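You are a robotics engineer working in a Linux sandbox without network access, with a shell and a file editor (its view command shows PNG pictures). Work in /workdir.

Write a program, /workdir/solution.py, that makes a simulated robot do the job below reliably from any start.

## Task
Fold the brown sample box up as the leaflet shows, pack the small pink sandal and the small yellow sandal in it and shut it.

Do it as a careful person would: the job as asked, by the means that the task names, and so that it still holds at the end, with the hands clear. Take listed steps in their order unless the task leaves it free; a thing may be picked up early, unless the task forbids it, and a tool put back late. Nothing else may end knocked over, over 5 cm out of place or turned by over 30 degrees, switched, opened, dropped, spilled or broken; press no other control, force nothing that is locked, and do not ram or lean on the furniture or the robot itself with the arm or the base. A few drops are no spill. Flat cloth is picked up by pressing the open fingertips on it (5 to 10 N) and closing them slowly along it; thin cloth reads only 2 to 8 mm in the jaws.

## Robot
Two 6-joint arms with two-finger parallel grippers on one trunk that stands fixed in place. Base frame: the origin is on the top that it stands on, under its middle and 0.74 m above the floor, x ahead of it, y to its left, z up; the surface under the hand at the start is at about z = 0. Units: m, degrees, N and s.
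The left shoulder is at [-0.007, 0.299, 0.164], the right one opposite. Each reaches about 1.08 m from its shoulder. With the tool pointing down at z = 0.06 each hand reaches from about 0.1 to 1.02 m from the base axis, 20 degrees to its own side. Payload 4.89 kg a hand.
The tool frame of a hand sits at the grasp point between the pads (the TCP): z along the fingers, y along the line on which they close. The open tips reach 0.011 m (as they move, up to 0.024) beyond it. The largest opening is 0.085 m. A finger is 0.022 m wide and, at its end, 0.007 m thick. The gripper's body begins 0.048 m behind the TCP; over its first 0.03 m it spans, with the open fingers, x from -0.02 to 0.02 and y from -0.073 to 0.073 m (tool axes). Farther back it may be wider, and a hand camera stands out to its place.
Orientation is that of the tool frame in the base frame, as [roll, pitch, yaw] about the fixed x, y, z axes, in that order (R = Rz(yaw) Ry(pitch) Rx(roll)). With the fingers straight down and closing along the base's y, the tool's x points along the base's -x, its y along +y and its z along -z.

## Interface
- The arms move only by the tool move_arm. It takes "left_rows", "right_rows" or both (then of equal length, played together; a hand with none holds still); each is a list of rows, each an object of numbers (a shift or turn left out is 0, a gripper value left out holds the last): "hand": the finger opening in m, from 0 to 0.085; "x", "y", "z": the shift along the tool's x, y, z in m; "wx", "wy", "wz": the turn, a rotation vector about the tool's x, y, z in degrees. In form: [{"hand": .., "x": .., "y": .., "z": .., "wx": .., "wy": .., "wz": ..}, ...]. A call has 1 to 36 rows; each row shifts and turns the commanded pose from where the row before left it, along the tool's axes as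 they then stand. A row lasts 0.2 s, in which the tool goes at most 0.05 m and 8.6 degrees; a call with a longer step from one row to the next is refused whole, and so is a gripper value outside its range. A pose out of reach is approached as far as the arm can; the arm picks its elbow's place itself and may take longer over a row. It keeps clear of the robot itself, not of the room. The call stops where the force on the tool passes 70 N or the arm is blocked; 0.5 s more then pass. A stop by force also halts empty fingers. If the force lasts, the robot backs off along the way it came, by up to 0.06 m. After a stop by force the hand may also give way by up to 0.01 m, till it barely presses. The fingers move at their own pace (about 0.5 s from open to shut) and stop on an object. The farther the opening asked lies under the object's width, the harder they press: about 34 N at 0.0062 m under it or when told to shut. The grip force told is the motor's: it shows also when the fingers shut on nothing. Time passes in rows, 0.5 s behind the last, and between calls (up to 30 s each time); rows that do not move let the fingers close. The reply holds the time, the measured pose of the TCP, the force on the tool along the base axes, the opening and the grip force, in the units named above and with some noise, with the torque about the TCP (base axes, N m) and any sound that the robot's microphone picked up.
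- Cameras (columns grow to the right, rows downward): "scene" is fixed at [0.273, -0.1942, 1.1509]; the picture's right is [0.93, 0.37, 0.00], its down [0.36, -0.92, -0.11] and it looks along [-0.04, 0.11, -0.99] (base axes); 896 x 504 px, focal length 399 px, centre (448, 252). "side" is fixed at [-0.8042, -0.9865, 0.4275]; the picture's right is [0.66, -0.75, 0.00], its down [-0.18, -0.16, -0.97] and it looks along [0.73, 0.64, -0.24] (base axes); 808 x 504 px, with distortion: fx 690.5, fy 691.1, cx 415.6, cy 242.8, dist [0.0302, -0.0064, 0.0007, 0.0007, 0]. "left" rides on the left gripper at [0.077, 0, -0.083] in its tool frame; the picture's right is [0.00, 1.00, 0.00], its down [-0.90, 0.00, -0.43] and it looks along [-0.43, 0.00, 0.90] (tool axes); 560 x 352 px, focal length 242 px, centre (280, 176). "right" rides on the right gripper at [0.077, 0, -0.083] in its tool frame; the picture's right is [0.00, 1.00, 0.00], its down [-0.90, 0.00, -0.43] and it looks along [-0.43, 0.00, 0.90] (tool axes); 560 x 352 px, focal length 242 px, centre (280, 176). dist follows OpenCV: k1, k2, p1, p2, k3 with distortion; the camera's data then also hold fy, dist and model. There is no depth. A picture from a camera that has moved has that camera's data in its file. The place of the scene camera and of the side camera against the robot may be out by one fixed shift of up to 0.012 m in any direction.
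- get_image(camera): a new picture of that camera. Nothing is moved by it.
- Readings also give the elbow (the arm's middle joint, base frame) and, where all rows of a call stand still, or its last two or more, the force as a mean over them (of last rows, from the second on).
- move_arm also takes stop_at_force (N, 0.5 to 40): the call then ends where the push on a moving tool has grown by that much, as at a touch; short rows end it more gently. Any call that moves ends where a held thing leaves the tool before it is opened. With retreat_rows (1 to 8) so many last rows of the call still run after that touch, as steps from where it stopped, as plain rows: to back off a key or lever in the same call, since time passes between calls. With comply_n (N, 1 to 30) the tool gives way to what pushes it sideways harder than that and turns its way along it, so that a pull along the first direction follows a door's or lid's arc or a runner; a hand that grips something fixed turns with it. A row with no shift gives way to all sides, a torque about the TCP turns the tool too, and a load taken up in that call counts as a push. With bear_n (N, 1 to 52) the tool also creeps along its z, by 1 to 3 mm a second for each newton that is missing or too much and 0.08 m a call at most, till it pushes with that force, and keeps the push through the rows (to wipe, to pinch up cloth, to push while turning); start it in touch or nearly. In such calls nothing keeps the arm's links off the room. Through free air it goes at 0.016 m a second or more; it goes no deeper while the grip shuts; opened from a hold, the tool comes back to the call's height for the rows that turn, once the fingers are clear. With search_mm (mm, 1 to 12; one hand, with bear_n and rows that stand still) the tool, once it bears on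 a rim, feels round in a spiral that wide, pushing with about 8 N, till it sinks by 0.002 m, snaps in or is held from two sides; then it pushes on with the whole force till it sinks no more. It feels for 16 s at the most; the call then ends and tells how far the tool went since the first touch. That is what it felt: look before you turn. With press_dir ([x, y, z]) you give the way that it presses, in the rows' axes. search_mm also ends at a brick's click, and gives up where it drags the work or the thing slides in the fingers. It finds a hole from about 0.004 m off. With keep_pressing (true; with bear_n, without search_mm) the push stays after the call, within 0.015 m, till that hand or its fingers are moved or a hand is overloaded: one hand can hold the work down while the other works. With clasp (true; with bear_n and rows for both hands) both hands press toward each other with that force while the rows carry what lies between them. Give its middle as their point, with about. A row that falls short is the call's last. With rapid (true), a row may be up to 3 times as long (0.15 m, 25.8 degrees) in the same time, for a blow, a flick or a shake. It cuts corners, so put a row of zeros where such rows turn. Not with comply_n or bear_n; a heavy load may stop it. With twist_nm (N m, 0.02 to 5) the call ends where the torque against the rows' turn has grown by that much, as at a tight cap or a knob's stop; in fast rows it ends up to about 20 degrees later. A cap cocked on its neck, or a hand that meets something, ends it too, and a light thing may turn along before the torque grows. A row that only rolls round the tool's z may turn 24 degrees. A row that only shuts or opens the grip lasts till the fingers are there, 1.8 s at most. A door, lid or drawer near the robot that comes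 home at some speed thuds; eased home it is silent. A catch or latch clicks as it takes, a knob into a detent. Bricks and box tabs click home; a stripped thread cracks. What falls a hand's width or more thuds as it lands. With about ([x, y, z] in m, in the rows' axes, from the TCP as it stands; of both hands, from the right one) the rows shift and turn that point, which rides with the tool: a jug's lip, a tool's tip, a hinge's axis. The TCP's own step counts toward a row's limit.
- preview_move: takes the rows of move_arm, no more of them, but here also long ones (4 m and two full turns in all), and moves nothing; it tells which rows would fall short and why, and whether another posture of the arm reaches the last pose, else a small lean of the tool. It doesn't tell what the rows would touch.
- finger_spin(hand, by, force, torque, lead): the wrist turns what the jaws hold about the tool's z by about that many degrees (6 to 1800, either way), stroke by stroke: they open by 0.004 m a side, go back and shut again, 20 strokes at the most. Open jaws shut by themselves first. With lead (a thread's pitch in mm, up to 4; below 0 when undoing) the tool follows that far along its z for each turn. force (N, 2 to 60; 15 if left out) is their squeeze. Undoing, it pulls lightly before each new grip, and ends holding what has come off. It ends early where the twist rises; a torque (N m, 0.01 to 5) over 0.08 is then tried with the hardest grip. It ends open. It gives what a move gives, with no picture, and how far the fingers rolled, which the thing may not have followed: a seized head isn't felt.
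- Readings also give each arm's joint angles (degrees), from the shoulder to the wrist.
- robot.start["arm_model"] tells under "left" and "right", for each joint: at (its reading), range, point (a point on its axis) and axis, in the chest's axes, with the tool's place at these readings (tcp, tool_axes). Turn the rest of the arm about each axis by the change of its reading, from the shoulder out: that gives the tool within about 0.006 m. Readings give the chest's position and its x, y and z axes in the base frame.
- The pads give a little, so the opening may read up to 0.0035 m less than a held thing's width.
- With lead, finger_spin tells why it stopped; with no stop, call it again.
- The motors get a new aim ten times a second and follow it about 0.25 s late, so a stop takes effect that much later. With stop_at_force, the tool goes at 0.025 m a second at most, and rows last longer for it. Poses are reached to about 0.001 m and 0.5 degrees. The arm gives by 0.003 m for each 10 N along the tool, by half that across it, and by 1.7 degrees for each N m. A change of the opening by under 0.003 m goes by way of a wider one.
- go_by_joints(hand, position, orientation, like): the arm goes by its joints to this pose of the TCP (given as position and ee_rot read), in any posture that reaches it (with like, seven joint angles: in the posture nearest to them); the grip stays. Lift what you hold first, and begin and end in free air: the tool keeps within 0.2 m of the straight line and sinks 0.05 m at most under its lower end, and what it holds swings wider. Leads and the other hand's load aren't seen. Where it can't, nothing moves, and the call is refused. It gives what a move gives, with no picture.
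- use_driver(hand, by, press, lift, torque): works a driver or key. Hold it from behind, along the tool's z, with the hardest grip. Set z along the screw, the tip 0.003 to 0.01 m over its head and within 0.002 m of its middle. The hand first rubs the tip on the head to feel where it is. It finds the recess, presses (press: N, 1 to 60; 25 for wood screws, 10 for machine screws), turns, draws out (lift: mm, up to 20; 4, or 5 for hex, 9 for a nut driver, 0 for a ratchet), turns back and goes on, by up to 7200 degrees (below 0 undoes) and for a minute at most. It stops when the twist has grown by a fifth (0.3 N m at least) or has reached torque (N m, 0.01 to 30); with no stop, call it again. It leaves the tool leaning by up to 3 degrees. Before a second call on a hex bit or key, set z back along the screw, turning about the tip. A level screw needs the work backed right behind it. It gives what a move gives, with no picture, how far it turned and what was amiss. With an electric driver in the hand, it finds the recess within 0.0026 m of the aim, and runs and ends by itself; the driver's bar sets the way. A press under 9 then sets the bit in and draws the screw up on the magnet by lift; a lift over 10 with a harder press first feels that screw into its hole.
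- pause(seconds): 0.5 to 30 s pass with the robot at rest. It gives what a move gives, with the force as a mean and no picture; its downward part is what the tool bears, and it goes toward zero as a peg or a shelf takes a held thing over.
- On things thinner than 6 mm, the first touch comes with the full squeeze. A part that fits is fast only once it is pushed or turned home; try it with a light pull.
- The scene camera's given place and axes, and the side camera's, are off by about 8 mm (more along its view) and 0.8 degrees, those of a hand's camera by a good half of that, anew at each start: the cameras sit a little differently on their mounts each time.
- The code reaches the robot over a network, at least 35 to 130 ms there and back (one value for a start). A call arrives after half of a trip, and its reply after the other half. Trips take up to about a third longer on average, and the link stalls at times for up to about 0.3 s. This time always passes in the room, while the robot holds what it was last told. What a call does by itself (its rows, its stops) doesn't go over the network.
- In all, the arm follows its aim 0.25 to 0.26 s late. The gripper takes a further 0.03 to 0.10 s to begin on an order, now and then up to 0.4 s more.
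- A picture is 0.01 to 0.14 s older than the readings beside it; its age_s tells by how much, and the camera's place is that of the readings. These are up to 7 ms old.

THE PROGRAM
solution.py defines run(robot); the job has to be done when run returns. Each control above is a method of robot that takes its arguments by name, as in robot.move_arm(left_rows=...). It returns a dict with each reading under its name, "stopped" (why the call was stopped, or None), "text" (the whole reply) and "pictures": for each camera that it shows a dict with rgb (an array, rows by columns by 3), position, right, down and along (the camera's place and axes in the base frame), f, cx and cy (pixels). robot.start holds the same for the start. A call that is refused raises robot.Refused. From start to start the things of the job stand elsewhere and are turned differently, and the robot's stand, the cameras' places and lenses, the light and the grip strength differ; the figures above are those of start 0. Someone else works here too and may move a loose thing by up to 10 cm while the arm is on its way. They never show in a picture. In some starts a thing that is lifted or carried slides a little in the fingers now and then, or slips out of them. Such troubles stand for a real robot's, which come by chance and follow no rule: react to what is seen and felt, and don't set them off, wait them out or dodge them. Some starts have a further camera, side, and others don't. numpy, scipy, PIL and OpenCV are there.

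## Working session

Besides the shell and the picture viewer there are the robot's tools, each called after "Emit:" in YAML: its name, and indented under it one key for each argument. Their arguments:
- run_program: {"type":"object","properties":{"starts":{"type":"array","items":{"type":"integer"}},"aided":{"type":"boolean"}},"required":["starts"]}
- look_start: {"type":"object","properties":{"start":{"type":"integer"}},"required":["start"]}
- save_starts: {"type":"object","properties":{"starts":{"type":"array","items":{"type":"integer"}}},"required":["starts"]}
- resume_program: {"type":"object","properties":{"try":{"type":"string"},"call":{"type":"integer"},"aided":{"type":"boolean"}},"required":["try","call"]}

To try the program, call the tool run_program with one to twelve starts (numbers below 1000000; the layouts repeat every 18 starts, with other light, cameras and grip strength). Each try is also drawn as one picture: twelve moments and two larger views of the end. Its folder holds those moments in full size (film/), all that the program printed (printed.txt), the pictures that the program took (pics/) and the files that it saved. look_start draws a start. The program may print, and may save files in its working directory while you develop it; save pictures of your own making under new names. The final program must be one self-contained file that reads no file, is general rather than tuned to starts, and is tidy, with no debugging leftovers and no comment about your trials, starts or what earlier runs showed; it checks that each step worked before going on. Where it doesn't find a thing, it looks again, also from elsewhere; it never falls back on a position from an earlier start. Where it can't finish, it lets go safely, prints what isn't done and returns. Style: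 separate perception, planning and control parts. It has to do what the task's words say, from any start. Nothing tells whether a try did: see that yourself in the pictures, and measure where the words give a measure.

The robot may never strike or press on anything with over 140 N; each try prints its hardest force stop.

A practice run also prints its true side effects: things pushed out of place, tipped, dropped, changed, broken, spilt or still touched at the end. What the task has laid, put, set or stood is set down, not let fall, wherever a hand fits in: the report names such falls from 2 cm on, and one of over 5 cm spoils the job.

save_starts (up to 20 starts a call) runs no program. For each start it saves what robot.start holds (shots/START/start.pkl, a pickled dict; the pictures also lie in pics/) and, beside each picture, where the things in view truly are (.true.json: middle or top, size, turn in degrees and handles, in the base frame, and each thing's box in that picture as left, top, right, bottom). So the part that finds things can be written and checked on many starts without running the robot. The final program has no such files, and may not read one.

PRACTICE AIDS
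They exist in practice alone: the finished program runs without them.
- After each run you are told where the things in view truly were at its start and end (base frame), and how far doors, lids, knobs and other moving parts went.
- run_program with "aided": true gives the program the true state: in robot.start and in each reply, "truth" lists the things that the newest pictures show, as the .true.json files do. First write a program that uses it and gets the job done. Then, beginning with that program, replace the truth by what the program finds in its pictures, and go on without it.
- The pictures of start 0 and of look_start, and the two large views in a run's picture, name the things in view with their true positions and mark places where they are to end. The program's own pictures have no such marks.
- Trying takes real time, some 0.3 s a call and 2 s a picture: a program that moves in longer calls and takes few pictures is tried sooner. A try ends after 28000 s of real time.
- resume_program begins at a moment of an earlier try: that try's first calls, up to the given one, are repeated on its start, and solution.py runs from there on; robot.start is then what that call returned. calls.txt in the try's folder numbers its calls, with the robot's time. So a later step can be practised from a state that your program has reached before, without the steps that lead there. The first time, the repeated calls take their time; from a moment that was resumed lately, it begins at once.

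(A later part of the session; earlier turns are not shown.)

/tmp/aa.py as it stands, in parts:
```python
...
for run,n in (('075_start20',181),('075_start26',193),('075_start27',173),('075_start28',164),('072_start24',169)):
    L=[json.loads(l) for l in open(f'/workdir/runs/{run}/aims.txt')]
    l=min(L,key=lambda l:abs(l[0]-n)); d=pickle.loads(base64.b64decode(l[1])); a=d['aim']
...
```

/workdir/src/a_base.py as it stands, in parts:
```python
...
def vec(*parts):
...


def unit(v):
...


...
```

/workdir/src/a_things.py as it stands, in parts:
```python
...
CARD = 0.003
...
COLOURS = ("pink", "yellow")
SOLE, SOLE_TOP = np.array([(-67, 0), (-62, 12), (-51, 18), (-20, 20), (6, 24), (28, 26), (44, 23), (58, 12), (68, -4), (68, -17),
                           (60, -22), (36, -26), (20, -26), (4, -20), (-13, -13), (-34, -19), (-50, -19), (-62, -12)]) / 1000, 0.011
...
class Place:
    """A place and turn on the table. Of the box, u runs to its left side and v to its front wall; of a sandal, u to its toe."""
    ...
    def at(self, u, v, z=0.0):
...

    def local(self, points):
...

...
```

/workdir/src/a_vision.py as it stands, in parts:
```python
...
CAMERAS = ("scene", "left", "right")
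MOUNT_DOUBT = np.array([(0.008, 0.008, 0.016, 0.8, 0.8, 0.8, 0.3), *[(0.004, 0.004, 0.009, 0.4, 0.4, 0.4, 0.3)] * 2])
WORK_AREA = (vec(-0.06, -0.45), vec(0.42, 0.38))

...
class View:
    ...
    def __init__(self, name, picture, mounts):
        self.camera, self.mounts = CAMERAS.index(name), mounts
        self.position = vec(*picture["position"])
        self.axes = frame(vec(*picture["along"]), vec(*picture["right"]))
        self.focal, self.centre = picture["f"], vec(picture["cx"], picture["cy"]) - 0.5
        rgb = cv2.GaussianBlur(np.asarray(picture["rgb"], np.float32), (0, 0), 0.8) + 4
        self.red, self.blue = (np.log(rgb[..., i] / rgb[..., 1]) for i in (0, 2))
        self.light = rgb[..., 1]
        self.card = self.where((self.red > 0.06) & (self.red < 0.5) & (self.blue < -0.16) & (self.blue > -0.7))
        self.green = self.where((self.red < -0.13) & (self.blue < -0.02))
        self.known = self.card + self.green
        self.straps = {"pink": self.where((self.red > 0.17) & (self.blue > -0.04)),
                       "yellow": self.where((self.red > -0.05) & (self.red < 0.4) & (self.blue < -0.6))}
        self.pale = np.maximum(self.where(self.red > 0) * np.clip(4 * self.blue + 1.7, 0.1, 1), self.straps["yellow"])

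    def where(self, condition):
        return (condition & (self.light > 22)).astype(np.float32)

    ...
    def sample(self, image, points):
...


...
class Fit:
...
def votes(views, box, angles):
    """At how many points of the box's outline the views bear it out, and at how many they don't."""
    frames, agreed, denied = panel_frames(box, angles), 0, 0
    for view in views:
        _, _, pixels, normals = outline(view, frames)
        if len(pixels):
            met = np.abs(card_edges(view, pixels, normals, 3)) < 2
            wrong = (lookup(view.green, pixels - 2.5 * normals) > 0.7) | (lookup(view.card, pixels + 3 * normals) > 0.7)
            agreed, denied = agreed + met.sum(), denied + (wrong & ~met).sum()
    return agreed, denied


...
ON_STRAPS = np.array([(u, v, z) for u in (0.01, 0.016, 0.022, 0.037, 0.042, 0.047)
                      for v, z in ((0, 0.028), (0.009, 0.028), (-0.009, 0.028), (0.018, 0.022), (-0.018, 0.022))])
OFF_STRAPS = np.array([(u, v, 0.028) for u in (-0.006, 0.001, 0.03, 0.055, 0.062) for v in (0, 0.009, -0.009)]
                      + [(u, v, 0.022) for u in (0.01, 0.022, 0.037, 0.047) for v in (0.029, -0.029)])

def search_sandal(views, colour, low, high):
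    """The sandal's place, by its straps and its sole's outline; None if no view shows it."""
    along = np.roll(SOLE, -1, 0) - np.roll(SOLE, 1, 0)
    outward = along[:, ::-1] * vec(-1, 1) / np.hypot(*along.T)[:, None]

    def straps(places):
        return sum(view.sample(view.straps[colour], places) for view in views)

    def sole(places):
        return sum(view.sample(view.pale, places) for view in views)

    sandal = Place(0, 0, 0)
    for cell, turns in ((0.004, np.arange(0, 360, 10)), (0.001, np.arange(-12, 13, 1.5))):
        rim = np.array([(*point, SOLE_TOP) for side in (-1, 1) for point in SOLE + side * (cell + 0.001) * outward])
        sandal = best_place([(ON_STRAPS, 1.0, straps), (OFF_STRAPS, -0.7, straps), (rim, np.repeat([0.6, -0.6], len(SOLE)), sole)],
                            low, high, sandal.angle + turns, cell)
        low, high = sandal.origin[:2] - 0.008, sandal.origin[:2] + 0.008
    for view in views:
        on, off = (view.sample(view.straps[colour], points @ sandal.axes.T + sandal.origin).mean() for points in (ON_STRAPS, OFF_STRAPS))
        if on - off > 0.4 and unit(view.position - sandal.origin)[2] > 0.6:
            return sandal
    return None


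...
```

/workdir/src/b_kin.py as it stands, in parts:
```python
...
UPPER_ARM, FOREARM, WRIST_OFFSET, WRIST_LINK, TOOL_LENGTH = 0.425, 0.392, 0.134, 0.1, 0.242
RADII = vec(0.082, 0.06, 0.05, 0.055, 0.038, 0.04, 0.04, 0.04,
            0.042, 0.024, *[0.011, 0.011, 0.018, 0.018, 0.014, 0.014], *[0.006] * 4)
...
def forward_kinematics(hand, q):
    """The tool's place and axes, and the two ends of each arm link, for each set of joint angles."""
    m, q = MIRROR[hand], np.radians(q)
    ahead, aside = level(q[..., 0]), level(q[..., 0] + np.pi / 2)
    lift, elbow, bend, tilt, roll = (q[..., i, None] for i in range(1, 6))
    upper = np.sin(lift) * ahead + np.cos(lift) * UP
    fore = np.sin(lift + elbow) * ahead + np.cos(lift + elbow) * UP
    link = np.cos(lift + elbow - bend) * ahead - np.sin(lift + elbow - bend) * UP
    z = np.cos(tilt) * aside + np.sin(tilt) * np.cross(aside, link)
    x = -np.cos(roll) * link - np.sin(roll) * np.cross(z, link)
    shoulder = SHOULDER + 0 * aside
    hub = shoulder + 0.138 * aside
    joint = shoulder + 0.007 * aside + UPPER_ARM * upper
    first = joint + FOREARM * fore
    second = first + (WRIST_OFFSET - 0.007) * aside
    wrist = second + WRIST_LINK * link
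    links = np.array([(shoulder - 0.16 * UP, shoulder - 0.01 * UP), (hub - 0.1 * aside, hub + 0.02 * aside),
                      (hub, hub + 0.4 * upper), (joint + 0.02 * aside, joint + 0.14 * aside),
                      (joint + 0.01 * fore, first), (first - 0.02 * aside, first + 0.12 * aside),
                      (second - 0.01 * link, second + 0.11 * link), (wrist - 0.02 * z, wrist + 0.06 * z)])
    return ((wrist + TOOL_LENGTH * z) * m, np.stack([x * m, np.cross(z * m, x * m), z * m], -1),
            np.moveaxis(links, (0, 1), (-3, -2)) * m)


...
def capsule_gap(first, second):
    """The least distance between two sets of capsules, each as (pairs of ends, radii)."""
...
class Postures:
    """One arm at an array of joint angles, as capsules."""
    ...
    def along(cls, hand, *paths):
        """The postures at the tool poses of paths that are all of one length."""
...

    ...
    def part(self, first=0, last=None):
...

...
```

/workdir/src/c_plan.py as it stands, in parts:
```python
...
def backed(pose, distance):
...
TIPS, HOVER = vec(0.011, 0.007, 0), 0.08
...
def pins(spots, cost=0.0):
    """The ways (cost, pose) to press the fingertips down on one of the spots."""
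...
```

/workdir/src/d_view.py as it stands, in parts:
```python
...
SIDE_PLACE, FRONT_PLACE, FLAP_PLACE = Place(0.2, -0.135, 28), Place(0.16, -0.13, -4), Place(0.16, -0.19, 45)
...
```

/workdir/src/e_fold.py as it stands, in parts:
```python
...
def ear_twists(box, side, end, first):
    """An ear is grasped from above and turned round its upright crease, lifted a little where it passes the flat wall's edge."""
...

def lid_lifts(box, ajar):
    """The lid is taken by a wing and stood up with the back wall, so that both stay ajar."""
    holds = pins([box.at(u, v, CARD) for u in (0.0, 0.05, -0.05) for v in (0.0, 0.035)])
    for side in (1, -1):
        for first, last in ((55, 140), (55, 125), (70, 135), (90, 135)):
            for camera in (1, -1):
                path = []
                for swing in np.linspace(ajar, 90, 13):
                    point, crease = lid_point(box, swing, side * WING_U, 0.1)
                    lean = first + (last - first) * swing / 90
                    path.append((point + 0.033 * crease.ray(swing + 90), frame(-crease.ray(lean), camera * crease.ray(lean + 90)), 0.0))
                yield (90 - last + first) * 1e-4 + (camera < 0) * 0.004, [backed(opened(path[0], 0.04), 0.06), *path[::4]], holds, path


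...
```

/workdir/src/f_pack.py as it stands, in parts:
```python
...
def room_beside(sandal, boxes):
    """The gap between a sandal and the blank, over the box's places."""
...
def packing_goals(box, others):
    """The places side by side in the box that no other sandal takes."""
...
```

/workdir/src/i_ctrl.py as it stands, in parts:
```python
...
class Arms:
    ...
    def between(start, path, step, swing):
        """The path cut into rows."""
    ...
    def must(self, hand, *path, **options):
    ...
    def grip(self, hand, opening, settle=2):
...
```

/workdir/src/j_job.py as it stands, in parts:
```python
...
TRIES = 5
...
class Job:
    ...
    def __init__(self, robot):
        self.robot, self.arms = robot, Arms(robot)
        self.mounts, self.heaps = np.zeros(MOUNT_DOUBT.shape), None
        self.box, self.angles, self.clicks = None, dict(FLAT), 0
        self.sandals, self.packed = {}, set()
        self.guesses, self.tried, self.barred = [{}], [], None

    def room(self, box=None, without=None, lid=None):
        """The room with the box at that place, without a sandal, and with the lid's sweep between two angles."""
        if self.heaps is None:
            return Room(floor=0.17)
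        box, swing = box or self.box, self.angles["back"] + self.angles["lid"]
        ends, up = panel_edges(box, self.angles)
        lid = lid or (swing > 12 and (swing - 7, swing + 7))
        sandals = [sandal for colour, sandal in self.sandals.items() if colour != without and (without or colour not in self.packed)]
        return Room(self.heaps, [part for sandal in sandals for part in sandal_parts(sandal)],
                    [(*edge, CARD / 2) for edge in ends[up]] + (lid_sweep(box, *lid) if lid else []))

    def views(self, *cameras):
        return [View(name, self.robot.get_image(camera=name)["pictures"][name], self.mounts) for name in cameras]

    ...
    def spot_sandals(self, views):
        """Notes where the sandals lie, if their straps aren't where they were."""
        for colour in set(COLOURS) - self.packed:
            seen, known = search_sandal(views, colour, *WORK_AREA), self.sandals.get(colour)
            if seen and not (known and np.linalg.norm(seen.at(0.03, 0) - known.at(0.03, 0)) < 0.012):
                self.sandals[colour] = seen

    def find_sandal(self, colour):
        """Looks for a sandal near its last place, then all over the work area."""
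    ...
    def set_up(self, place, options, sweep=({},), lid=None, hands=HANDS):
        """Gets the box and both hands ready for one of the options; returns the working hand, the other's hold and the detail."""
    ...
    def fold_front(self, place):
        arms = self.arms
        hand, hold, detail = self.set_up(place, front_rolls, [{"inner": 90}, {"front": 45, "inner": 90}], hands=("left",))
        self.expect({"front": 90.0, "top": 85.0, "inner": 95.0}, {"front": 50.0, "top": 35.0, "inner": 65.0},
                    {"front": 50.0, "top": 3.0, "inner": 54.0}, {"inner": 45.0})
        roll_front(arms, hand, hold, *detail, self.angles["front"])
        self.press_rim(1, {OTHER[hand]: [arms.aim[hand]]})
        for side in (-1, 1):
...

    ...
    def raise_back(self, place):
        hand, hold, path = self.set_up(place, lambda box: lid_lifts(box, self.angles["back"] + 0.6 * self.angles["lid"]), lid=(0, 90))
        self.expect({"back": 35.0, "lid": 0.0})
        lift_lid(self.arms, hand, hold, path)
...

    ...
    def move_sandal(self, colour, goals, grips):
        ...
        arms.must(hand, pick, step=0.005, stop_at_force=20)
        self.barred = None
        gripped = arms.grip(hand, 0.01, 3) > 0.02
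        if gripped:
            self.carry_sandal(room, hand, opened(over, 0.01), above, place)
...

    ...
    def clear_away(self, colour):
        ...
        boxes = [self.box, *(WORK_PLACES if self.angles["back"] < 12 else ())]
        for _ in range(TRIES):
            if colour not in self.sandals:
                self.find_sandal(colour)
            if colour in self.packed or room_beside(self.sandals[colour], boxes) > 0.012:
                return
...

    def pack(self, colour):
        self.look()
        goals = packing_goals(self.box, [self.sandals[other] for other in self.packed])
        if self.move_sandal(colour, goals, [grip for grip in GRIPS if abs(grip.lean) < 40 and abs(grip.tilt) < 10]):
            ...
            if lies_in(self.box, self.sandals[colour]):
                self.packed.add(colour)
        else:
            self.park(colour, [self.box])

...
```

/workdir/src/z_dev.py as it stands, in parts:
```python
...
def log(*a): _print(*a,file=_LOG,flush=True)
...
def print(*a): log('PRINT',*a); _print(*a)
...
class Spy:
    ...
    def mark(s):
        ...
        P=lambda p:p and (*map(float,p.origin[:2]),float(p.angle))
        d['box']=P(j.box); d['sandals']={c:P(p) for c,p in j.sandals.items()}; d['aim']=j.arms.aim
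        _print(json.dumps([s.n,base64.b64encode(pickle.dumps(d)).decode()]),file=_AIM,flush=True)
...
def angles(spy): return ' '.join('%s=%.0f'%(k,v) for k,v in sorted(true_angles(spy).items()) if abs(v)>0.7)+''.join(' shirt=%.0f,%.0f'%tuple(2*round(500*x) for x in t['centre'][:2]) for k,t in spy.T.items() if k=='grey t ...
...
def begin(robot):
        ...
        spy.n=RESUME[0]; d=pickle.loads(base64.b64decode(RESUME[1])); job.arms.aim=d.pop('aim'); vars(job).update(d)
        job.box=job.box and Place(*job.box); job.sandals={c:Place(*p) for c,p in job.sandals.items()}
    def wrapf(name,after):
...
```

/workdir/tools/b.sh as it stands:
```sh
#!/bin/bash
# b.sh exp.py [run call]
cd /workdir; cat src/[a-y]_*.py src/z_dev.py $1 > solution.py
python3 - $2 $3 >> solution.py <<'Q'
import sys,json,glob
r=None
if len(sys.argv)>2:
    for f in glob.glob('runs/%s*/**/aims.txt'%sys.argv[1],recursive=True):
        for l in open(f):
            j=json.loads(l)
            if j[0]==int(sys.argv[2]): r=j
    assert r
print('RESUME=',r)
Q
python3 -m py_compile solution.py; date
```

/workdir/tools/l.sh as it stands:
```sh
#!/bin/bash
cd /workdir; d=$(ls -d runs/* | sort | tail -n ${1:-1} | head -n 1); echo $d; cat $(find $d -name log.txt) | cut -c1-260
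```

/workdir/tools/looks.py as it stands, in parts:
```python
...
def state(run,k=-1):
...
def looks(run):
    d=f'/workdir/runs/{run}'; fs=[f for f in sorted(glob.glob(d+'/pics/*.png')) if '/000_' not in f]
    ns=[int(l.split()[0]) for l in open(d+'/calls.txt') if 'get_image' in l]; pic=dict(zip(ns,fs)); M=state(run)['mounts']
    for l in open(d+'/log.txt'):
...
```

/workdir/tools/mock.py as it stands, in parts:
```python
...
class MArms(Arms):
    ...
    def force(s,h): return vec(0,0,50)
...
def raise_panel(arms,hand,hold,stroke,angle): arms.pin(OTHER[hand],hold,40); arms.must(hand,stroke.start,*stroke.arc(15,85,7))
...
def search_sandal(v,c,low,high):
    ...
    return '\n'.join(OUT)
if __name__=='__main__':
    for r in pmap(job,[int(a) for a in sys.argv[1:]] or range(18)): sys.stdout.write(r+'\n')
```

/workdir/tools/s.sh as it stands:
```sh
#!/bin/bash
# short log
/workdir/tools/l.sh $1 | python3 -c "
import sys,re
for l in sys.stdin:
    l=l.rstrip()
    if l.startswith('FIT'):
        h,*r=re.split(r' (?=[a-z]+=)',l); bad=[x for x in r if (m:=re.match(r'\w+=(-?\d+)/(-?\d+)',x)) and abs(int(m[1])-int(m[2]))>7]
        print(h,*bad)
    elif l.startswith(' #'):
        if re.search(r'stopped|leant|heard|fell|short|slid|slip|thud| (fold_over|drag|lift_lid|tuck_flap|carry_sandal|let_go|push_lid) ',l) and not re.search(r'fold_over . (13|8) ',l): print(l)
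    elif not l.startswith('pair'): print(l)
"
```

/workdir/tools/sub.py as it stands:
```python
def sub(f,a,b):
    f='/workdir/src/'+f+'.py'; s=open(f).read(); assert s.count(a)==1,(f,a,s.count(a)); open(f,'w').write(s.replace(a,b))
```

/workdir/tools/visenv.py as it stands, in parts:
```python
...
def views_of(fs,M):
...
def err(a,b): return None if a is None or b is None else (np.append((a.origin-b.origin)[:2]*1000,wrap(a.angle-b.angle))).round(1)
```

View /workdir/v/p.png

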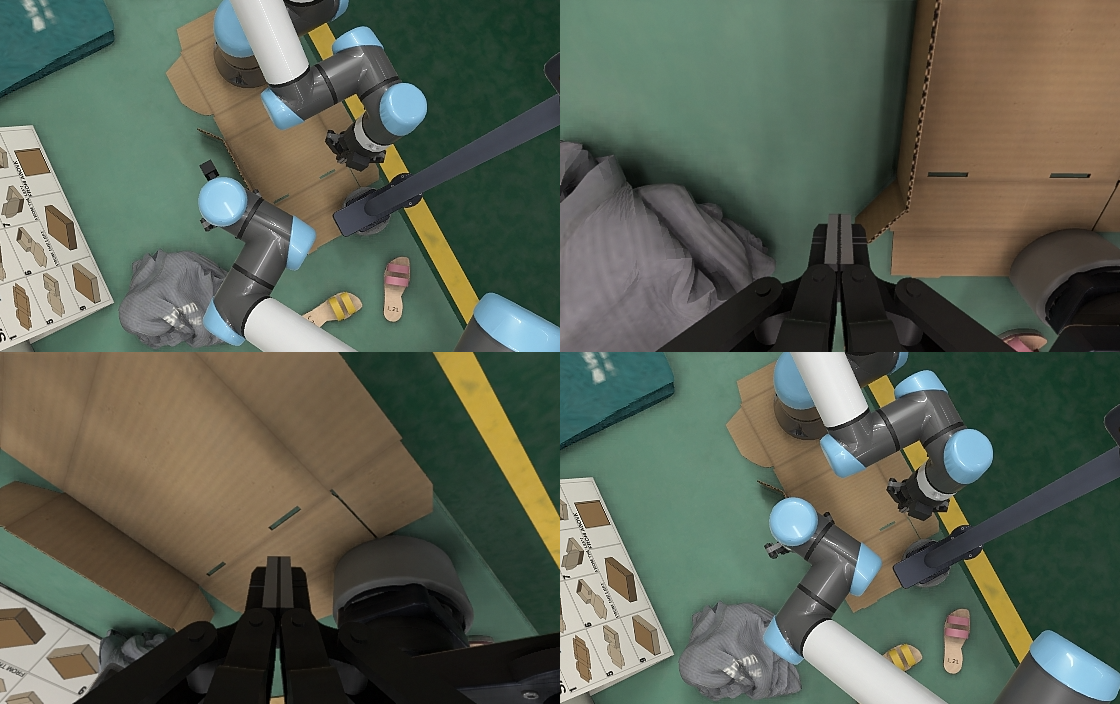

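```bash
cd /workdir; cat > /tmp/aa2.py <<'E'
exec(open('/workdir/tools/looks.py').read())
box=Place(0.159,-0.13,-3.9)
o=list(ear_twists(box,-1,-1,-40))[5]
for h in (1081,1085):
  hold=o[2][h][1]
  for rp in (hold,backed(hold,HOVER)):
    R=Postures.along('right',[rp])[0,0]; print(R.q)
    for p in o[1][:4]:
        L=Postures.along('left',[p])[0,0]
        print('  ',sorted((round(float(capsule_gap(L.part(i,i+1),R.part(j,j+1))),3),i,j) for i in range(12) for j in range(12))[:5],L.q.round())
E
python3 /tmp/aa2.py; grep -l "would meet" runs/*/log.txt | tr '\n' ' '; grep -h "would meet" runs/*/log.txt | grep -o "would meet [a-z ]*" | sort | uniq -c
```

```text
[-58.87 -11.   150.66 106.44  97.7   78.43]
   [(0.057, 6, 2), (0.06, 10, 1), (0.064, 7, 2), (0.066, 10, 2), (0.074, 10, 0)] [ 76.  23. 101. 132.  77. -57.]
   [(0.062, 10, 0), (0.065, 6, 2), (0.065, 10, 1), (0.071, 7, 2), (0.075, 8, 0)] [ 77.  29. 102. 140.  78. -56.]
   [(0.073, 10, 1), (0.078, 8, 1), (0.08, 8, 0), (0.083, 10, 2), (0.084, 10, 0)] [ 77.  29. 107. 155.  83. -18.]
   [(0.074, 8, 1), (0.079, 11, 0), (0.08, 8, 0), (0.085, 8, 2), (0.097, 10, 1)] [ 80.  29. 106. 153.  97.  19.]
[-56.84 -13.21 138.9   92.26  96.59  80.14]
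   [(0.043, 6, 2), (0.05, 7, 2), (0.057, 10, 1), (0.06, 10, 2), (0.067, 8, 2)] [ 76.  23. 101. 132.  77. -57.]
   [(0.054, 6, 2), (0.06, 7, 2), (0.062, 10, 0), (0.062, 10, 1), (0.075, 8, 0)] [ 77.  29. 102. 140.  78. -56.]
   [(0.069, 10, 1), (0.074, 8, 1), (0.079, 10, 2), (0.08, 6, 2), (0.08, 8, 0)] [ 77.  29. 107. 155.  83. -18.]
   [(0.07, 8, 1), (0.079, 11, 0), (0.08, 8, 0), (0.08, 8, 2), (0.088, 6, 2)] [ 80.  29. 106. 153.  97.  19.]
[ -58.87  -11.    150.66  106.44   97.7  -101.57]
   [(0.057, 6, 2), (0.06, 10, 1), (0.064, 7, 2), (0.066, 10, 2), (0.074, 10, 0)] [ 76.  23. 101. 132.  77. -57.]
   [(0.062, 10, 0), (0.065, 6, 2), (0.065, 10, 1), (0.071, 7, 2), (0.075, 8, 0)] [ 77.  29. 102. 140.  78. -56.]
   [(0.073, 10, 1), (0.078, 8, 1), (0.08, 8, 0), (0.083, 10, 2), (0.084, 10, 0)] [ 77.  29. 107. 155.  83. -18.]
   [(0.074, 8, 1), (0.079, 11, 0), (0.08, 8, 0), (0.085, 8, 2), (0.097, 10, 1)] [ 80.  29. 106. 153.  97.  19.]
[-56.84 -13.21 138.9   92.26  96.59 -99.86]
   [(0.043, 6, 2), (0.05, 7, 2), (0.057, 10, 1), (0.06, 10, 2), (0.067, 8, 2)] [ 76.  23. 101. 132.  77. -57.]
   [(0.054, 6, 2), (0.06, 7, 2), (0.062, 10, 0), (0.062, 10, 1), (0.075, 8, 0)] [ 77.  29. 102. 140.  78. -56.]
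   [(0.069, 10, 1), (0.074, 8, 1), (0.079, 10, 2), (0.08, 6, 2), (0.08, 8, 0)] [ 77.  29. 107. 155.  83. -18.]
   [(0.07, 8, 1), (0.079, 11, 0), (0.08, 8, 0), (0.08, 8, 2), (0.088, 6, 2)] [ 80.  29. 106. 153.  97.  19.]
runs/006_start2/log.txt runs/014_start2/log.txt runs/018_start4/log.txt runs/042_start0/log.txt runs/043_start0/log.txt runs/063_start0/log.txt runs/072_start24/log.txt runs/075_start20/log.txt runs/075_start26/log.txt runs/075_start27/log.txt runs/075_start28/log.txt      15 would meet the other arm
      6 would meet the robot
```

```bash
cd /workdir; cat > /tmp/p2.py <<'E'
exec(open('/workdir/tools/sub.py').read())
sub('b_kin','vec(0.082, 0.06, 0.05, 0.055,','vec(0.082, 0.06, 0.05, 0.065,')
sub('b_kin','(joint + 0.02 * aside, joint + 0.14 * aside)','(joint + 0.03 * aside, joint + 0.165 * aside)')
E
python3 /tmp/p2.py; python3 /tmp/aa.py | grep start | cut -c1-120
cat > tools/sandreg.py <<'E'
exec(open('/workdir/tools/looks.py').read())
def cases(pat):
    for d in sorted(glob.glob('/workdir/runs/'+pat)):
        run=d.split('/')[-1]; fs=[f for f in sorted(glob.glob(d+'/pics/*.png')) if '/000_' not in f]
        ns=[int(l.split()[0]) for l in open(d+'/calls.txt') if 'get_image' in l]; pic=dict(zip(ns,fs)); n=0
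        if len(ns)!=len(fs): continue
        try: M=state(run)['mounts']
        except Exception: continue
        L=open(d+'/log.txt').read().split('\n')
        for prev,l in zip(L,L[1:]):
            m=re.match(r'sandal (\w+) \((.*?)\) \[(.*?)\]',l); p=re.match(r' #(\d+) \w+ (\w)',prev)
            if m and p and int(p[1])+1 in pic and 'scene' not in pic[int(p[1])+1]:
                x,y,a=map(float,m[2].split(',')); du,dv,da=map(float,m[3].split()); T=Place(0,0,a-da); o=vec(x,y,0)/1000-T.at(du/1000,dv/1000)
                yield run,int(p[1])+1,pic[int(p[1])+1],M,m[1],Place(*o[:2],a-da)
if __name__=='__main__':
  along = np.roll(SOLE, -1, 0) - np.roll(SOLE, 1, 0); outward = along[:, ::-1] * vec(-1, 1) / np.hypot(*along.T)[:, None]
  rim = np.array([(*point, SOLE_TOP) for side in (-1, 1) for point in SOLE + side * 0.005 * outward]); w=np.repeat([0.6, -0.6], len(SOLE))
  for run,n,f,M,c,T in cases('0[67]*'):
    v=views_of([f],M)[0]; r=search_sandal(v,c,T.origin[:2]-0.06,T.origin[:2]+0.06); F=Place(*T.at(0.057,0)[:2],T.angle+180); v=v[0]
    sc=lambda im,P:float(w@v.sample(im,rim@P.axes.T+P.origin))
    print(run,n,c,err(r,T),'pale %.1f %.1f'%(sc(v.pale,T),sc(v.pale,F)),'light %.1f %.1f'%tuple(sc(np.log(np.maximum(v.light,60)/np.median(v.light)).astype('f4'),P) for P in (T,F)))
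E
python3 tools/sandreg.py
```

```text
075_start20 181 [(0.031, 7, 3), (0.044, 6, 3), (0.05, 6, 2), (0.051, 7, 2), (0.051, 8, 2)] [ 61.18  20.26  84.72 111.65 
075_start26 193 [(0.024, 7, 3), (0.035, 6, 3), (0.054, 6, 2), (0.055, 7, 2), (0.056, 8, 2)] [ 60.95  18.38  84.81 109.59
075_start27 173 [(0.036, 7, 3), (0.046, 6, 2), (0.048, 7, 2), (0.048, 10, 2), (0.049, 6, 3)] [  61.82   19.03   87.94  1
075_start28 164 [(0.028, 7, 3), (0.04, 6, 3), (0.053, 6, 2), (0.054, 7, 2), (0.054, 8, 2)] [ 60.9   19.98  83.58 110.01 
072_start24 169 [(0.036, 7, 3), (0.044, 6, 3), (0.047, 8, 2), (0.049, 7, 2), (0.051, 6, 2)] [ 61.19  21.74  83.   110.67
069_start13 25 yellow [-2.  0.  0.] pale 9.0 3.1 light 5.4 2.0
069_start13 34 yellow [ 0.  -1.  -0.5] pale 9.0 3.2 light 5.6 2.0
069_start24 25 yellow [-2.   3.  -0.5] pale 9.5 3.6 light 6.0 2.0
069_start24 34 yellow [ 1. -2. -1.] pale 8.7 3.4 light 5.1 1.7
072_start24 25 yellow [-2.   3.  -0.5] pale 9.2 3.4 light 6.1 2.0
072_start24 34 yellow [3. 1. 0.] pale 9.0 3.7 light 4.3 2.5
072_start24 341 pink [0. 3. 0.] pale 9.5 4.7 light 4.2 0.4
072_start24 350 pink [0.  0.  0.5] pale 4.6 2.7 light 5.0 1.3
072_start24 358 yellow [ 3. -0.  0.] pale 9.7 3.8 light 5.0 1.5
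072_start24 367 yellow [-1.   2.  -1.5] pale 4.2 2.0 light 5.8 2.0
072_start30 25 yellow [-1.  1.  1.] pale 10.1 3.6 light 4.8 1.8
072_start30 34 yellow [ 2. -1.  1.] pale 10.0 3.3 light 4.2 1.8
072_start30 324 pink [-2.   0.  -0.5] pale 8.2 5.1 light 3.7 1.4
072_start30 369 pink [ 1.  -2.   0.5] pale 3.3 1.1 light 5.1 0.3
072_start30 377 yellow [ 0.   0.  -0.5] pale 10.4 3.2 light 4.3 1.8
072_start30 386 yellow [-2.  -2.  -2.5] pale 3.2 0.2 light 5.9 1.4
072_start4 25 yellow [ 2.   0.  -0.5] pale 9.6 3.5 light 4.9 2.1
072_start4 34 yellow [2. 1. 0.] pale 9.6 3.6 light 5.0 2.0
072_start4 316 pink [1.  0.  0.5] pale 9.5 4.1 light 4.0 1.0
072_start4 325 pink [ 1.  0. -1.] pale 4.7 1.9 light 5.4 0.9
072_start4 333 yellow [2. 0. 0.] pale 8.8 3.6 light 4.3 2.1
072_start4 342 yellow [-1.  -1.  -0.5] pale 3.5 1.0 light 6.0 1.5
072_start5 25 yellow [ 0.   1.  -0.5] pale 9.1 3.0 light 4.9 1.7
072_start5 34 yellow [-1. -1.  0.] pale 8.9 2.9 light 4.8 0.9
075_start19 25 yellow [-2.  2. -1.] pale 9.2 3.7 light 4.6 1.4
075_start19 35 yellow [2. 1. 0.] pale 9.3 3.7 light 4.6 0.9
075_start19 314 pink [-2. -1.  0.] pale 8.5 4.2 light 2.9 0.5
075_start19 324 pink [0. 1. 1.] pale 3.0 1.7 light 3.1 0.6
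075_start19 333 pink [-2.   3.  -0.5] pale 4.8 2.6 light 5.0 0.7
075_start19 352 pink [-1.   1.   1.5] pale 5.2 2.2 light 4.8 1.5
075_start19 362 pink [-2.  1.  1.] pale 5.4 2.6 light 5.3 1.0
075_start19 370 yellow [1. 1. 0.] pale 8.1 3.6 light 4.9 1.4
075_start19 380 yellow [1. 1. 0.] pale 4.0 1.5 light 5.8 1.9
075_start20 25 yellow [-2. -1.  1.] pale 9.8 3.5 light 5.4 1.6
075_start20 38 yellow [-2.   0.   0.5] pale 10.0 3.7 light 4.6 1.5
075_start20 48 yellow [-2. -1.  1.] pale 9.3 3.9 light 4.7 1.8
075_start20 343 pink [ 1. -3.  1.] pale 9.0 4.2 light 2.9 0.6
075_start20 353 pink [-3.   0.  -1.5] pale 4.8 1.3 light 3.7 0.9
075_start20 361 yellow [-1.  -1.  -0.5] pale 9.7 3.2 light 4.3 1.2
075_start20 371 yellow [ 0. -1.  2.] pale 2.9 1.1 light 6.0 1.5
075_start25 25 yellow [-1.   1.  -0.5] pale 8.3 3.3 light 4.5 1.3
075_start25 35 yellow [1. 2. 0.] pale 8.1 2.7 light 5.3 1.2
075_start25 336 pink [-2.   0.   0.5] pale 8.9 3.9 light 4.1 0.6
075_start25 346 pink [ 0. -1. -1.] pale 4.7 2.2 light 4.6 0.9
075_start25 354 yellow [2. 1. 0.] pale 7.8 2.8 light 4.8 1.3
075_start25 364 yellow [2.  0.  0.5] pale 8.4 3.5 light 4.1 1.6
075_start25 369 yellow [ 0.  -1.   0.5] pale 8.3 3.3 light 3.9 1.3
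075_start25 379 yellow [ 0.  -2.   1.5] pale 5.1 1.7 light 3.2 0.5
075_start26 25 pink [-1.   1.   0.5] pale 9.4 4.0 light 4.4 1.1
075_start26 35 pink [2. 0. 0.] pale 9.5 4.1 light 3.3 1.2
075_start26 37 yellow [-1.  0.  0.] pale 7.8 3.7 light 5.0 1.6
075_start26 50 yellow [-1.  1.  0.] pale 8.1 3.7 light 4.7 1.8
075_start26 60 yellow [ 2.   0.  -1.5] pale 8.6 3.2 light 4.6 2.0
075_start26 132 yellow [ 2. -1.  0.] pale 8.6 3.5 light 4.6 2.1
075_start26 141 yellow [2. 0. 0.] pale 8.7 2.9 light 4.9 2.0
075_start26 363 pink [2. 0. 0.] pale 9.1 4.0 light 3.1 1.0
075_start26 373 pink [ 0. -1.  0.] pale 5.0 2.1 light 4.6 0.4
075_start26 382 yellow [3.  0.  1.5] pale 8.5 3.4 light 4.6 1.1
075_start26 392 yellow [-2.   0.  -0.5] pale 3.4 1.6 light 5.5 1.8
075_start27 25 yellow [-2. -1. -1.] pale 7.9 3.5 light 4.7 1.7
075_start27 35 yellow [0. 1. 0.] pale 7.4 3.6 light 4.1 2.4
075_start27 129 pink [0. 0. 2.] pale 8.1 4.4 light 4.2 0.6
075_start27 139 pink [-2.   0.  -0.5] pale 8.8 3.7 light 4.6 1.0
075_start27 351 pink [ 0.   0.  -0.5] pale 8.9 3.7 light 4.7 0.4
075_start27 361 pink [-2. -2. -1.] pale 5.7 2.8 light 5.2 0.7
075_start27 369 yellow [-1.   0.   1.5] pale 8.0 3.0 light 4.2 1.6
075_start27 379 yellow [ 1.  -1.  -0.5] pale 4.6 1.3 light 5.2 0.8
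075_start28 25 yellow [-1.  -1.   1.5] pale 8.5 2.7 light 5.0 1.4
075_start28 35 yellow [ 2.  1. -1.] pale 9.8 2.4 light 4.7 0.8
075_start28 331 pink [0.  1.  0.5] pale 10.3 4.1 light 3.4 1.1
075_start28 341 pink [0. 0. 1.] pale 4.5 1.1 light 4.7 0.4
075_start28 349 yellow [2.  0.  0.5] pale 9.3 3.7 light 4.6 1.4
075_start28 359 yellow [ 0. -1.  0.] pale 3.8 1.2 light 6.0 1.6
075_start29 25 yellow [-1.   0.  -0.5] pale 9.8 3.3 light 4.9 1.7
075_start29 35 yellow [ 2. -1.  0.] pale 10.0 3.5 light 4.6 1.6
075_start30 25 yellow [-1.  1.  1.] pale 10.5 3.5 light 4.7 1.8
075_start30 35 yellow [2. 0. 1.] pale 10.2 3.5 light 4.2 2.0
075_start30 351 pink [ 0.  -1.  -0.5] pale 10.8 4.3 light 3.6 1.0
075_start30 361 pink [ 0.  0. -1.] pale 2.7 0.9 light 5.2 0.6
075_start30 369 yellow [ 0.   0.  -0.5] pale 10.1 3.2 light 4.4 1.7
075_start30 379 yellow [-4.  -1.  -2.5] pale 3.6 0.5 light 5.9 1.1
```

```bash
cd /workdir; cat > /tmp/p3.py <<'E'
exec(open('/workdir/tools/sub.py').read())
sub('a_vision','''self.straps["yellow"])

''','''self.straps["yellow"])
        self.pale += np.log(np.maximum(self.light, 60) / np.median(self.light))

''')
sub('a_vision','''WORK_AREA = (vec(-0.06, -0.45), vec(0.42, 0.38))''','''WORK_AREA, TABLE_EDGE = (vec(-0.06, -0.45), vec(0.42, 0.38)), -0.045''')
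sub('a_vision','''def search_sandal(views''','''def shows_sandal(views, colour, sandal):
    """Whether a view from above shows the straps at that place."""
    for view in views:
        on, off = (view.sample(view.straps[colour], points @ sandal.axes.T + sandal.origin).mean() for points in (ON_STRAPS, OFF_STRAPS))
        if on - off > 0.4 and unit(view.position - sandal.origin)[2] > 0.6:
            return True
    return False


def search_sandal(views''')
sub('a_vision','''    for view in views:
        on, off = (view.sample(view.straps[colour], points @ sandal.axes.T + sandal.origin).mean() for points in (ON_STRAPS, OFF_STRAPS))
        if on - off > 0.4 and unit(view.position - sandal.origin)[2] > 0.6:
            return sandal
    return None
''','''    return sandal if shows_sandal(views, colour, sandal) else None
''')
sub('a_vision','''        return sum(view.sample(view.straps[colour], places) for view in views)
''','''        return sum(view.sample(view.straps[colour], places) for view in views) * (places[..., 0] > TABLE_EDGE)
''')
sub('j_job','''            seen, known = search_sandal(views, colour, *WORK_AREA), self.sandals.get(colour)
''','''            known = self.sandals.get(colour)
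            seen = known if known and shows_sandal(views, colour, known) else search_sandal(views, colour, *WORK_AREA)
''')
sub('j_job','''        self.barred = None
        gripped = arms.grip(hand, 0.01, 3) > 0.02
''','''        self.barred = None
        gripped = arms.force(hand)[2] < 6 and arms.grip(hand, 0.01, 3) > 0.02
''')
sub('e_fold','''def lid_lifts(box, ajar):
    """The lid is taken by a wing and stood up with the back wall, so that both stay ajar."""
    holds = pins([box.at(u, v, CARD) for u in (0.0, 0.05, -0.05) for v in (0.0, 0.035)])
''','''def lid_lifts(box, ajar, packed):
    """The lid is taken by a wing and stood up with the back wall, so that both stay ajar."""
    holds = pins([sandal.at(-0.035, 0, CARD + SOLE_TOP) for sandal in packed]
                 or [box.at(u, v, CARD) for u in (0.0, 0.05, -0.05) for v in (0.0, 0.035)])
''')
sub('j_job','''        hand, hold, path = self.set_up(place, lambda box: lid_lifts(box, self.angles["back"] + 0.6 * self.angles["lid"]), lid=(0, 90))
''','''        hand, hold, path = self.set_up(place, lambda box: lid_lifts(box, self.angles["back"] + 0.6 * self.angles["lid"], self.contents(box)),
                                       lid=(0, 90))
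''')
sub('j_job','''    def views(self, *cameras):''','''    def contents(self, box):
        """Where the packed sandals lie, with the box at that place."""
        return [Place(*box.at(*sandal.origin)[:2], box.angle + sandal.angle) for sandal in self.packed.values()]

    def views(self, *cameras):''')
sub('j_job','''        sandals = [sandal for colour, sandal in self.sandals.items() if colour != without and (without or colour not in self.packed)]
''','''        sandals = [sandal for colour, sandal in self.sandals.items() if colour != without] + (self.contents(box) if without else [])
''')
sub('j_job','self.sandals, self.packed = {}, set()','self.sandals, self.packed = {}, {}')
sub('j_job','for colour in set(COLOURS) - self.packed:','for colour in set(COLOURS) - set(self.packed):')
sub('j_job','''            if colour not in self.sandals:
                self.find_sandal(colour)
            if colour in self.packed or room_beside(''','''            if colour not in self.sandals:
                self.find_sandal(colour)
            if room_beside(''')
sub('j_job','''        for _ in range(TRIES):
            if colour not in self.sandals:''','''        for _ in range(0 if colour in self.packed else TRIES):
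            if colour not in self.sandals:''')
sub('j_job','packing_goals(self.box, [self.sandals[other] for other in self.packed])','packing_goals(self.box, self.contents(self.box))')
sub('j_job','''                self.packed.add(colour)
''','''                sandal = self.sandals.pop(colour)
                self.packed[colour] = Place(*self.box.local(sandal.origin)[:2], sandal.angle - self.box.angle)
''')
sub('j_job','''        arms = self.arms
        hand, hold, (path, along) =''','''        arms = self.arms
        if self.angles["back"] + 0.6 * self.angles["lid"] < 24:
            self.raise_back(place)
        hand, hold, (path, along) =''')
sub('z_dev',"d['aim']=j.arms.aim","d['aim']=j.arms.aim; d['packed']={c:P(p) for c,p in j.packed.items()}")
sub('z_dev',"for c,p in job.sandals.items()}","for c,p in job.sandals.items()}; job.packed={c:Place(*job.packed[c]) if isinstance(job.packed,dict) else Place(*job.box.local(job.sandals[c].origin)[:2],job.sandals.pop(c).angle-job.box.angle) for c in job.packed}")
E
python3 /tmp/p3.py; cat > exp/front.py <<'E'
def roll_front(arms, hand, hold, stroke, rise, roll, angle):
    raise_panel(arms, hand, hold, stroke, 0.0)
    for p in arms.between(arms.aim[hand], rise, 0.012, 7): arms.must(hand, p)
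    JOB.views(*CAMERAS)
    for p in roll: arms.must(hand, p, step=0.006)
    raise ValueError
def main(spy,job):
    global JOB; JOB=job
    job.fold_front(FRONT_PLACE)
E
tools/b.sh exp/front.py 075_start29 193
```

```text
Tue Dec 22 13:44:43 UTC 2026
```

Emit:
resume_program:
  try: "075_start29"
  call: 193
  aided: true

```text
start 29: the program ran to its end; ended at 456 s after 54 calls; force stops 1, the hardest at 72 N; side effects: sample box is still touched; sample box inner is still touched; picture: runs/076_start29/film.png
truly, at the start (base frame, m): brown sample box middle [0.179, -0.223, 0.002], turned -166.0 degrees; small pink sandal middle [0.042, 0.202, 0.015], turned -178.0 degrees; brown sample box inside top [0.18, -0.225, 0.003], turned -166.0 degrees; small yellow sandal middle [0.196, 0.082, 0.015], turned 2.0 degrees; grey t-shirt middle [0.43, -0.019, 0.047]; folded teal t-shirt middle [0.467, -0.724, 0.029], turned -89.0 degrees; brown sample box left front ear middle [0.28, -0.083, 0.002], turned to -0.0 degrees (shut 90.0, open 0.0); folded teal t-shirt middle [0.484, -0.719, 0.009], turned -91.0 degrees; brown sample box left side middle [0.306, -0.192, 0.002], turned to 0.0 degrees (shut 90.0, open 0.0); box leaflet middle [0.596, -0.331, 0.133], turned -88.0 degrees; brown sample box left lid wing middle [0.35, -0.418, 0.002], turned to 0.0 degrees (shut 90.0, open 0.0); brown sample box front wall middle [0.152, -0.111, 0.002], turned to -0.0 degrees (shut 90.0, open 0.0); brown sample box wall top middle [0.144, -0.079, 0.002], turned to -0.0 degrees (shut 90.0, open 0.0); brown sample box inner wall middle [0.137, -0.048, 0.002], turned to -0.0 degrees (shut 90.0, open 0.0); bent shank middle [0.257, 0.212, 0.035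], turned 0.0 degrees; brown sample box left back ear middle [0.333, -0.302, 0.002], turned to 0.0 degrees (shut 90.0, open 0.0)
truly, at the end (base frame, m): brown sample box middle [0.159, -0.129, 0.002], turned 177.0 degrees; small pink sandal middle [0.042, 0.202, 0.015], turned -178.0 degrees; brown sample box inside top [0.159, -0.131, 0.003], turned 177.0 degrees; small yellow sandal middle [0.163, 0.151, 0.015], turned 180.0 degrees; brown sample box inner wall middle [0.164, -0.045, 0.06], turned to 104.9 degrees (shut 90.0, open 0.0); brown sample box wall top middle [0.166, -0.018, 0.058], turned to 12.5 degrees (shut 90.0, open 0.0); brown sample box front wall middle [0.165, -0.031, 0.028], turned to 65.0 degrees (shut 90.0, open 0.0); brown sample box left back ear middle [0.227, -0.215, 0.031], turned to 93.7 degrees (shut 90.0, open 0.0); brown sample box left side middle [0.261, -0.135, 0.031], turned to 89.5 degrees (shut 90.0, open 0.0); brown sample box right front ear middle [0.092, -0.044, 0.031], turned to 94.8 degrees (shut 90.0, open 0.0); brown sample box back wall middle [0.152, -0.245, 0.002], turned to 0.0 degrees (shut 90.0, open 0.0); brown sample box left front ear middle [0.236, -0.052, 0.031], turned to 93.3 degrees (shut 90.0, open 0.0); brown sample box right back ear middle [0.082, -0.206, 0.031], turned to 93.1 degrees (shut 90.0, open 0.0); brown sample box right side middle [0.058, -0.123, 0.031], turned to 89.6 degrees (shut 90.0, open 0.0); brown sample box lid middle [0.146, -0.355, 0.002], turned to -0.0 degrees (shut 90.0, open 0.0); brown sample box left lid wing middle [0.265, -0.366, 0.002], turned to 0.2 degrees (shut 90.0, open 0.0)
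truly, parts that move: brown sample box left front ear turns from 90 (shut) to 0 (open) degrees: -0 at the start, -78.8 to 161.3 on the way, 93.3 at the end; brown sample box left side turns from 90 (shut) to 0 (open) degrees: 0 at the start, 0 to 161.8 on the way, 89.5 at the end; brown sample box left lid wing turns from 90 (shut) to 0 (open) degrees: 0 at the start, -0.1 to 0.5 on the way, 0.2 at the end; brown sample box front wall turns from 90 (shut) to 0 (open) degrees: -0 at the start, -1.4 to 77.4 on the way, 65 at the end; brown sample box wall top turns from 90 (shut) to 0 (open) degrees: -0 at the start, -0.6 to 16.4 on the way, 12.5 at the end; brown sample box inner wall turns from 90 (shut) to 0 (open) degrees: -0 at the start, -0 to 104.9 on the way, 104.9 at the end; brown sample box left back ear turns from 90 (shut) to 0 (open) degrees: 0 at the start, -78.8 to 160.5 on the way, 93.7 at the end; brown sample box back wall turns from 90 (shut) to 0 (open) degrees: -0 at the start, -4.7 to 1.3 on the way, 0 at the end
```

```bash
cd /workdir; tools/s.sh 1 | cut -c1-140
```

```text
runs/076_start29
FIT #199 t396 (157,-128,-3.6) [0.3 1.1 0.2] 232 3 [0.2 0.3 0.1] 
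 #247 roll_front l 2 [-16  76  84] F [1 2 4] w31.1 [ 2 -1] 1  fw=65 iw=105 lfe=93 ls=90 rfe=95 rs=90 wt=12  stopped in row 2 (left hand): th
EXC Failed('the left hand was stopped (stopped in row 2 (left hand): the force on the tool passed its limit at 72 N (the readings are from a
END #247 t456 13:48:59 fw=65 iw=105 lbe=94 lfe=93 ls=90 rbe=93 rfe=95 rs=90 wt=12
```

```bash
cd /workdir; cut -c1-140 runs/076_start29/log.txt; ls runs/076_start29/pics | tail -8
```

```text
pair 0.013 ('left', 0, 343) 0.4s
pair 0.013 ('left', 0, 343) 0.3s
 #194 reach l 9 [-24 221 115] F [ 0 -1  0] w0.1 [-1 -1] 0  fw=1 lbe=94 lfe=88 ls=87 rbe=93 rfe=89 rs=87 
 #195 reach r 36 [ 50 -43 106] F [0 0 0] w0.0 [-1 -1] 0   
 #196 reach r 1 [ 50 -43 106] F [0 1 0] w0.0 [-1 -1] 0   
FIT #199 t396 (157,-128,-3.6) [0.3 1.1 0.2] 232 3 [0.2 0.3 0.1]  ls=88/87 lfe=92/88 lbe=92/94 rs=85/87 rfe=90/89 rbe=88/93 0.2s
 #200 pin r 2 [ 33 -30  34] F [0 1 0] w0.0 [ 0 -1] 0   
 #201 pin r 3 [ 33 -29  28] F [-6 -8 28] w0.0 [ 0 -1] 0   
 #202 pin r 1 [ 33 -29  28] F [-9 -8 44] w0.0 [0 0] 0   
 #203 prise_edge l 5 [-18 222  31] F [0 0 0] w0.1 [0 0] 0   
 #204 prise_edge l 3 [-21 218  24] F [-1  5  9] w0.1 [0 0] 0   
 #205 prise_edge l 2 [-19 211  24] F [-1 11 14] w0.1 [0 0] 0   
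 #206 prise_edge l 10 [-20 174  76] F [0 5 7] w0.1 [1 0] 0  iw=54 wt=16 
 #207 raise_panel l 6 [-19 220  30] F [0 0 0] w0.1 [1 0] 0  iw=24 wt=4 
 #208 raise_panel l 11 [-18 166  63] F [0 2 1] w0.1 [1 0] 0  fw=5 iw=67 wt=16 
 #209 raise_panel l 2 [-18 220  69] F [0 0 0] w0.1 [1 0] 0  iw=31 wt=4 
 #210 prise_edge l 3 [-19 221  30] F [0 0 0] w0.1 [1 0] 0   
 #211 prise_edge l 3 [-20 218  24] F [-1  4  6] w0.1 [1 0] 0   
 #212 prise_edge l 2 [-19 211  24] F [ 1 12 10] w0.1 [1 0] 0  iw=33 wt=3 
 #213 prise_edge l 10 [-20 174  72] F [1 1 0] w0.1 [1 0] 0  fw=7 iw=60 wt=13 
 #214 raise_panel l 6 [-19 220  29] F [1 0 0] w0.1 [1 0] 0  iw=31 wt=4 
 #215 raise_panel l 11 [-21 166  64] F [1 2 1] w0.1 [1 0] 0  fw=4 iw=70 wt=15 
 #216 raise_panel l 2 [-20 219  70] F [0 0 1] w0.1 [1 0] 0  iw=33 wt=4 
 #217 prise_edge l 3 [-22 220  31] F [ 1 -1  0] w0.1 [1 0] 1   
 #218 prise_edge l 3 [-18 219  24] F [-1  2  7] w0.1 [1 0] 1   
 #219 prise_edge l 2 [-17 211  24] F [-1  6 10] w0.1 [1 0] 1   
 #220 prise_edge l 1 [-17 210  24] F [ 1 16 12] w0.1 [1 0] 1  iw=36 wt=2 
 #221 prise_edge l 10 [-17 173  70] F [1 2 1] w0.1 [2 0] 1  fw=8 iw=60 wt=12 
 #222 raise_panel l 6 [-18 222  29] F [ 0  0 -1] w0.1 [2 0] 1  iw=33 wt=4 
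 #223 raise_panel l 11 [-17 167  63] F [-1  3  1] w0.1 [2 0] 1  fw=4 iw=70 wt=14 
 #224 roll_front l 1 [-18 163  57] F [0 4 1] w0.1 [2 0] 1  fw=2 iw=76 
 #225 roll_front l 1 [-17 160  51] F [0 4 3] w0.1 [2 0] 1  iw=85 
 #226 roll_front l 1 [-17 154  60] F [0 3 1] w0.1 [2 0] 1  fw=8 iw=84 
 #227 roll_front l 1 [-18 150  69] F [1 3 0] w0.1 [2 0] 1  fw=15 iw=82 
 #228 roll_front l 1 [-17 140  76] F [0 4 1] w0.1 [2 0] 1  fw=24 iw=83 
 #229 roll_front l 1 [-17 132  83] F [-1  3  2] w0.1 [2 0] 1  fw=30 
 #230 roll_front l 1 [-17 123  90] F [2 3 0] w0.1 [2 0] 1  fw=34 
 #231 roll_front l 1 [-17 115  93] F [0 3 1] w0.1 [2 0] 1  fw=39 iw=84 
 #232 roll_front l 1 [-18 106  96] F [1 3 2] w0.1 [2 0] 1  fw=44 iw=85 wt=13 
 #233 roll_front l 1 [-18  97 100] F [-1  2  1] w0.1 [2 0] 1  fw=49 
 #234 roll_front l 1 [-17  87 101] F [0 2 2] w0.1 [2 0] 1  fw=54 
 #235 roll_front l 1 [-17  78  99] F [0 2 2] w0.1 [2 0] 1  fw=60 iw=87 
 #236 roll_front l 1 [-17  70  98] F [1 1 2] w0.1 [2 0] 1  fw=67 
 #237 roll_front l 1 [-17  61  97] F [1 2 2] w0.1 [2 0] 1  fw=72 iw=86 
 #238 roll_front l 1 [-18  53  92] F [0 1 2] w0.1 [2 0] 1  fw=77 iw=87 
 #242 roll_front l 3 [-17  65  92] F [0 1 1] w28.0 [2 0] 1  fw=74 iw=90 lfe=89 wt=12 
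 #243 roll_front l 4 [-17  84  87] F [0 2 2] w63.2 [2 0] 1  fw=52 iw=65 wt=8 
 #244 roll_front l 3 [-17  85  74] F [1 3 5] w63.6 [2 0] 1  fw=43 iw=96 wt=13 
 #245 roll_front l 3 [-17  73  82] F [-1 13 31] w40.2 [2 0] 1  fw=64 iw=103 lfe=110 ls=91 rfe=113 rs=91 wt=15 
 #246 roll_front l 2 [-17  73  83] F [-4 12 54] w35.4 [2 0] 1  fw=66 iw=102 lfe=112 ls=92 rfe=116 rs=92 wt=16 
 #247 roll_front l 2 [-16  76  84] F [1 2 4] w31.1 [ 2 -1] 1  fw=65 iw=105 lfe=93 ls=90 rfe=95 rs=90 wt=12  stopped in row 2 (left hand): th
EXC Failed('the left hand was stopped (stopped in row 2 (left hand): the force on the tool passed its limit at 72 N (the readings are from a
END #247 t456 13:48:59 fw=65 iw=105 lbe=94 lfe=93 ls=90 rbe=93 rfe=95 rs=90 wt=12
237_right.json
237_right.png
279_scene.json
279_scene.png
280_left.json
280_left.png
281_right.json
281_right.png
```

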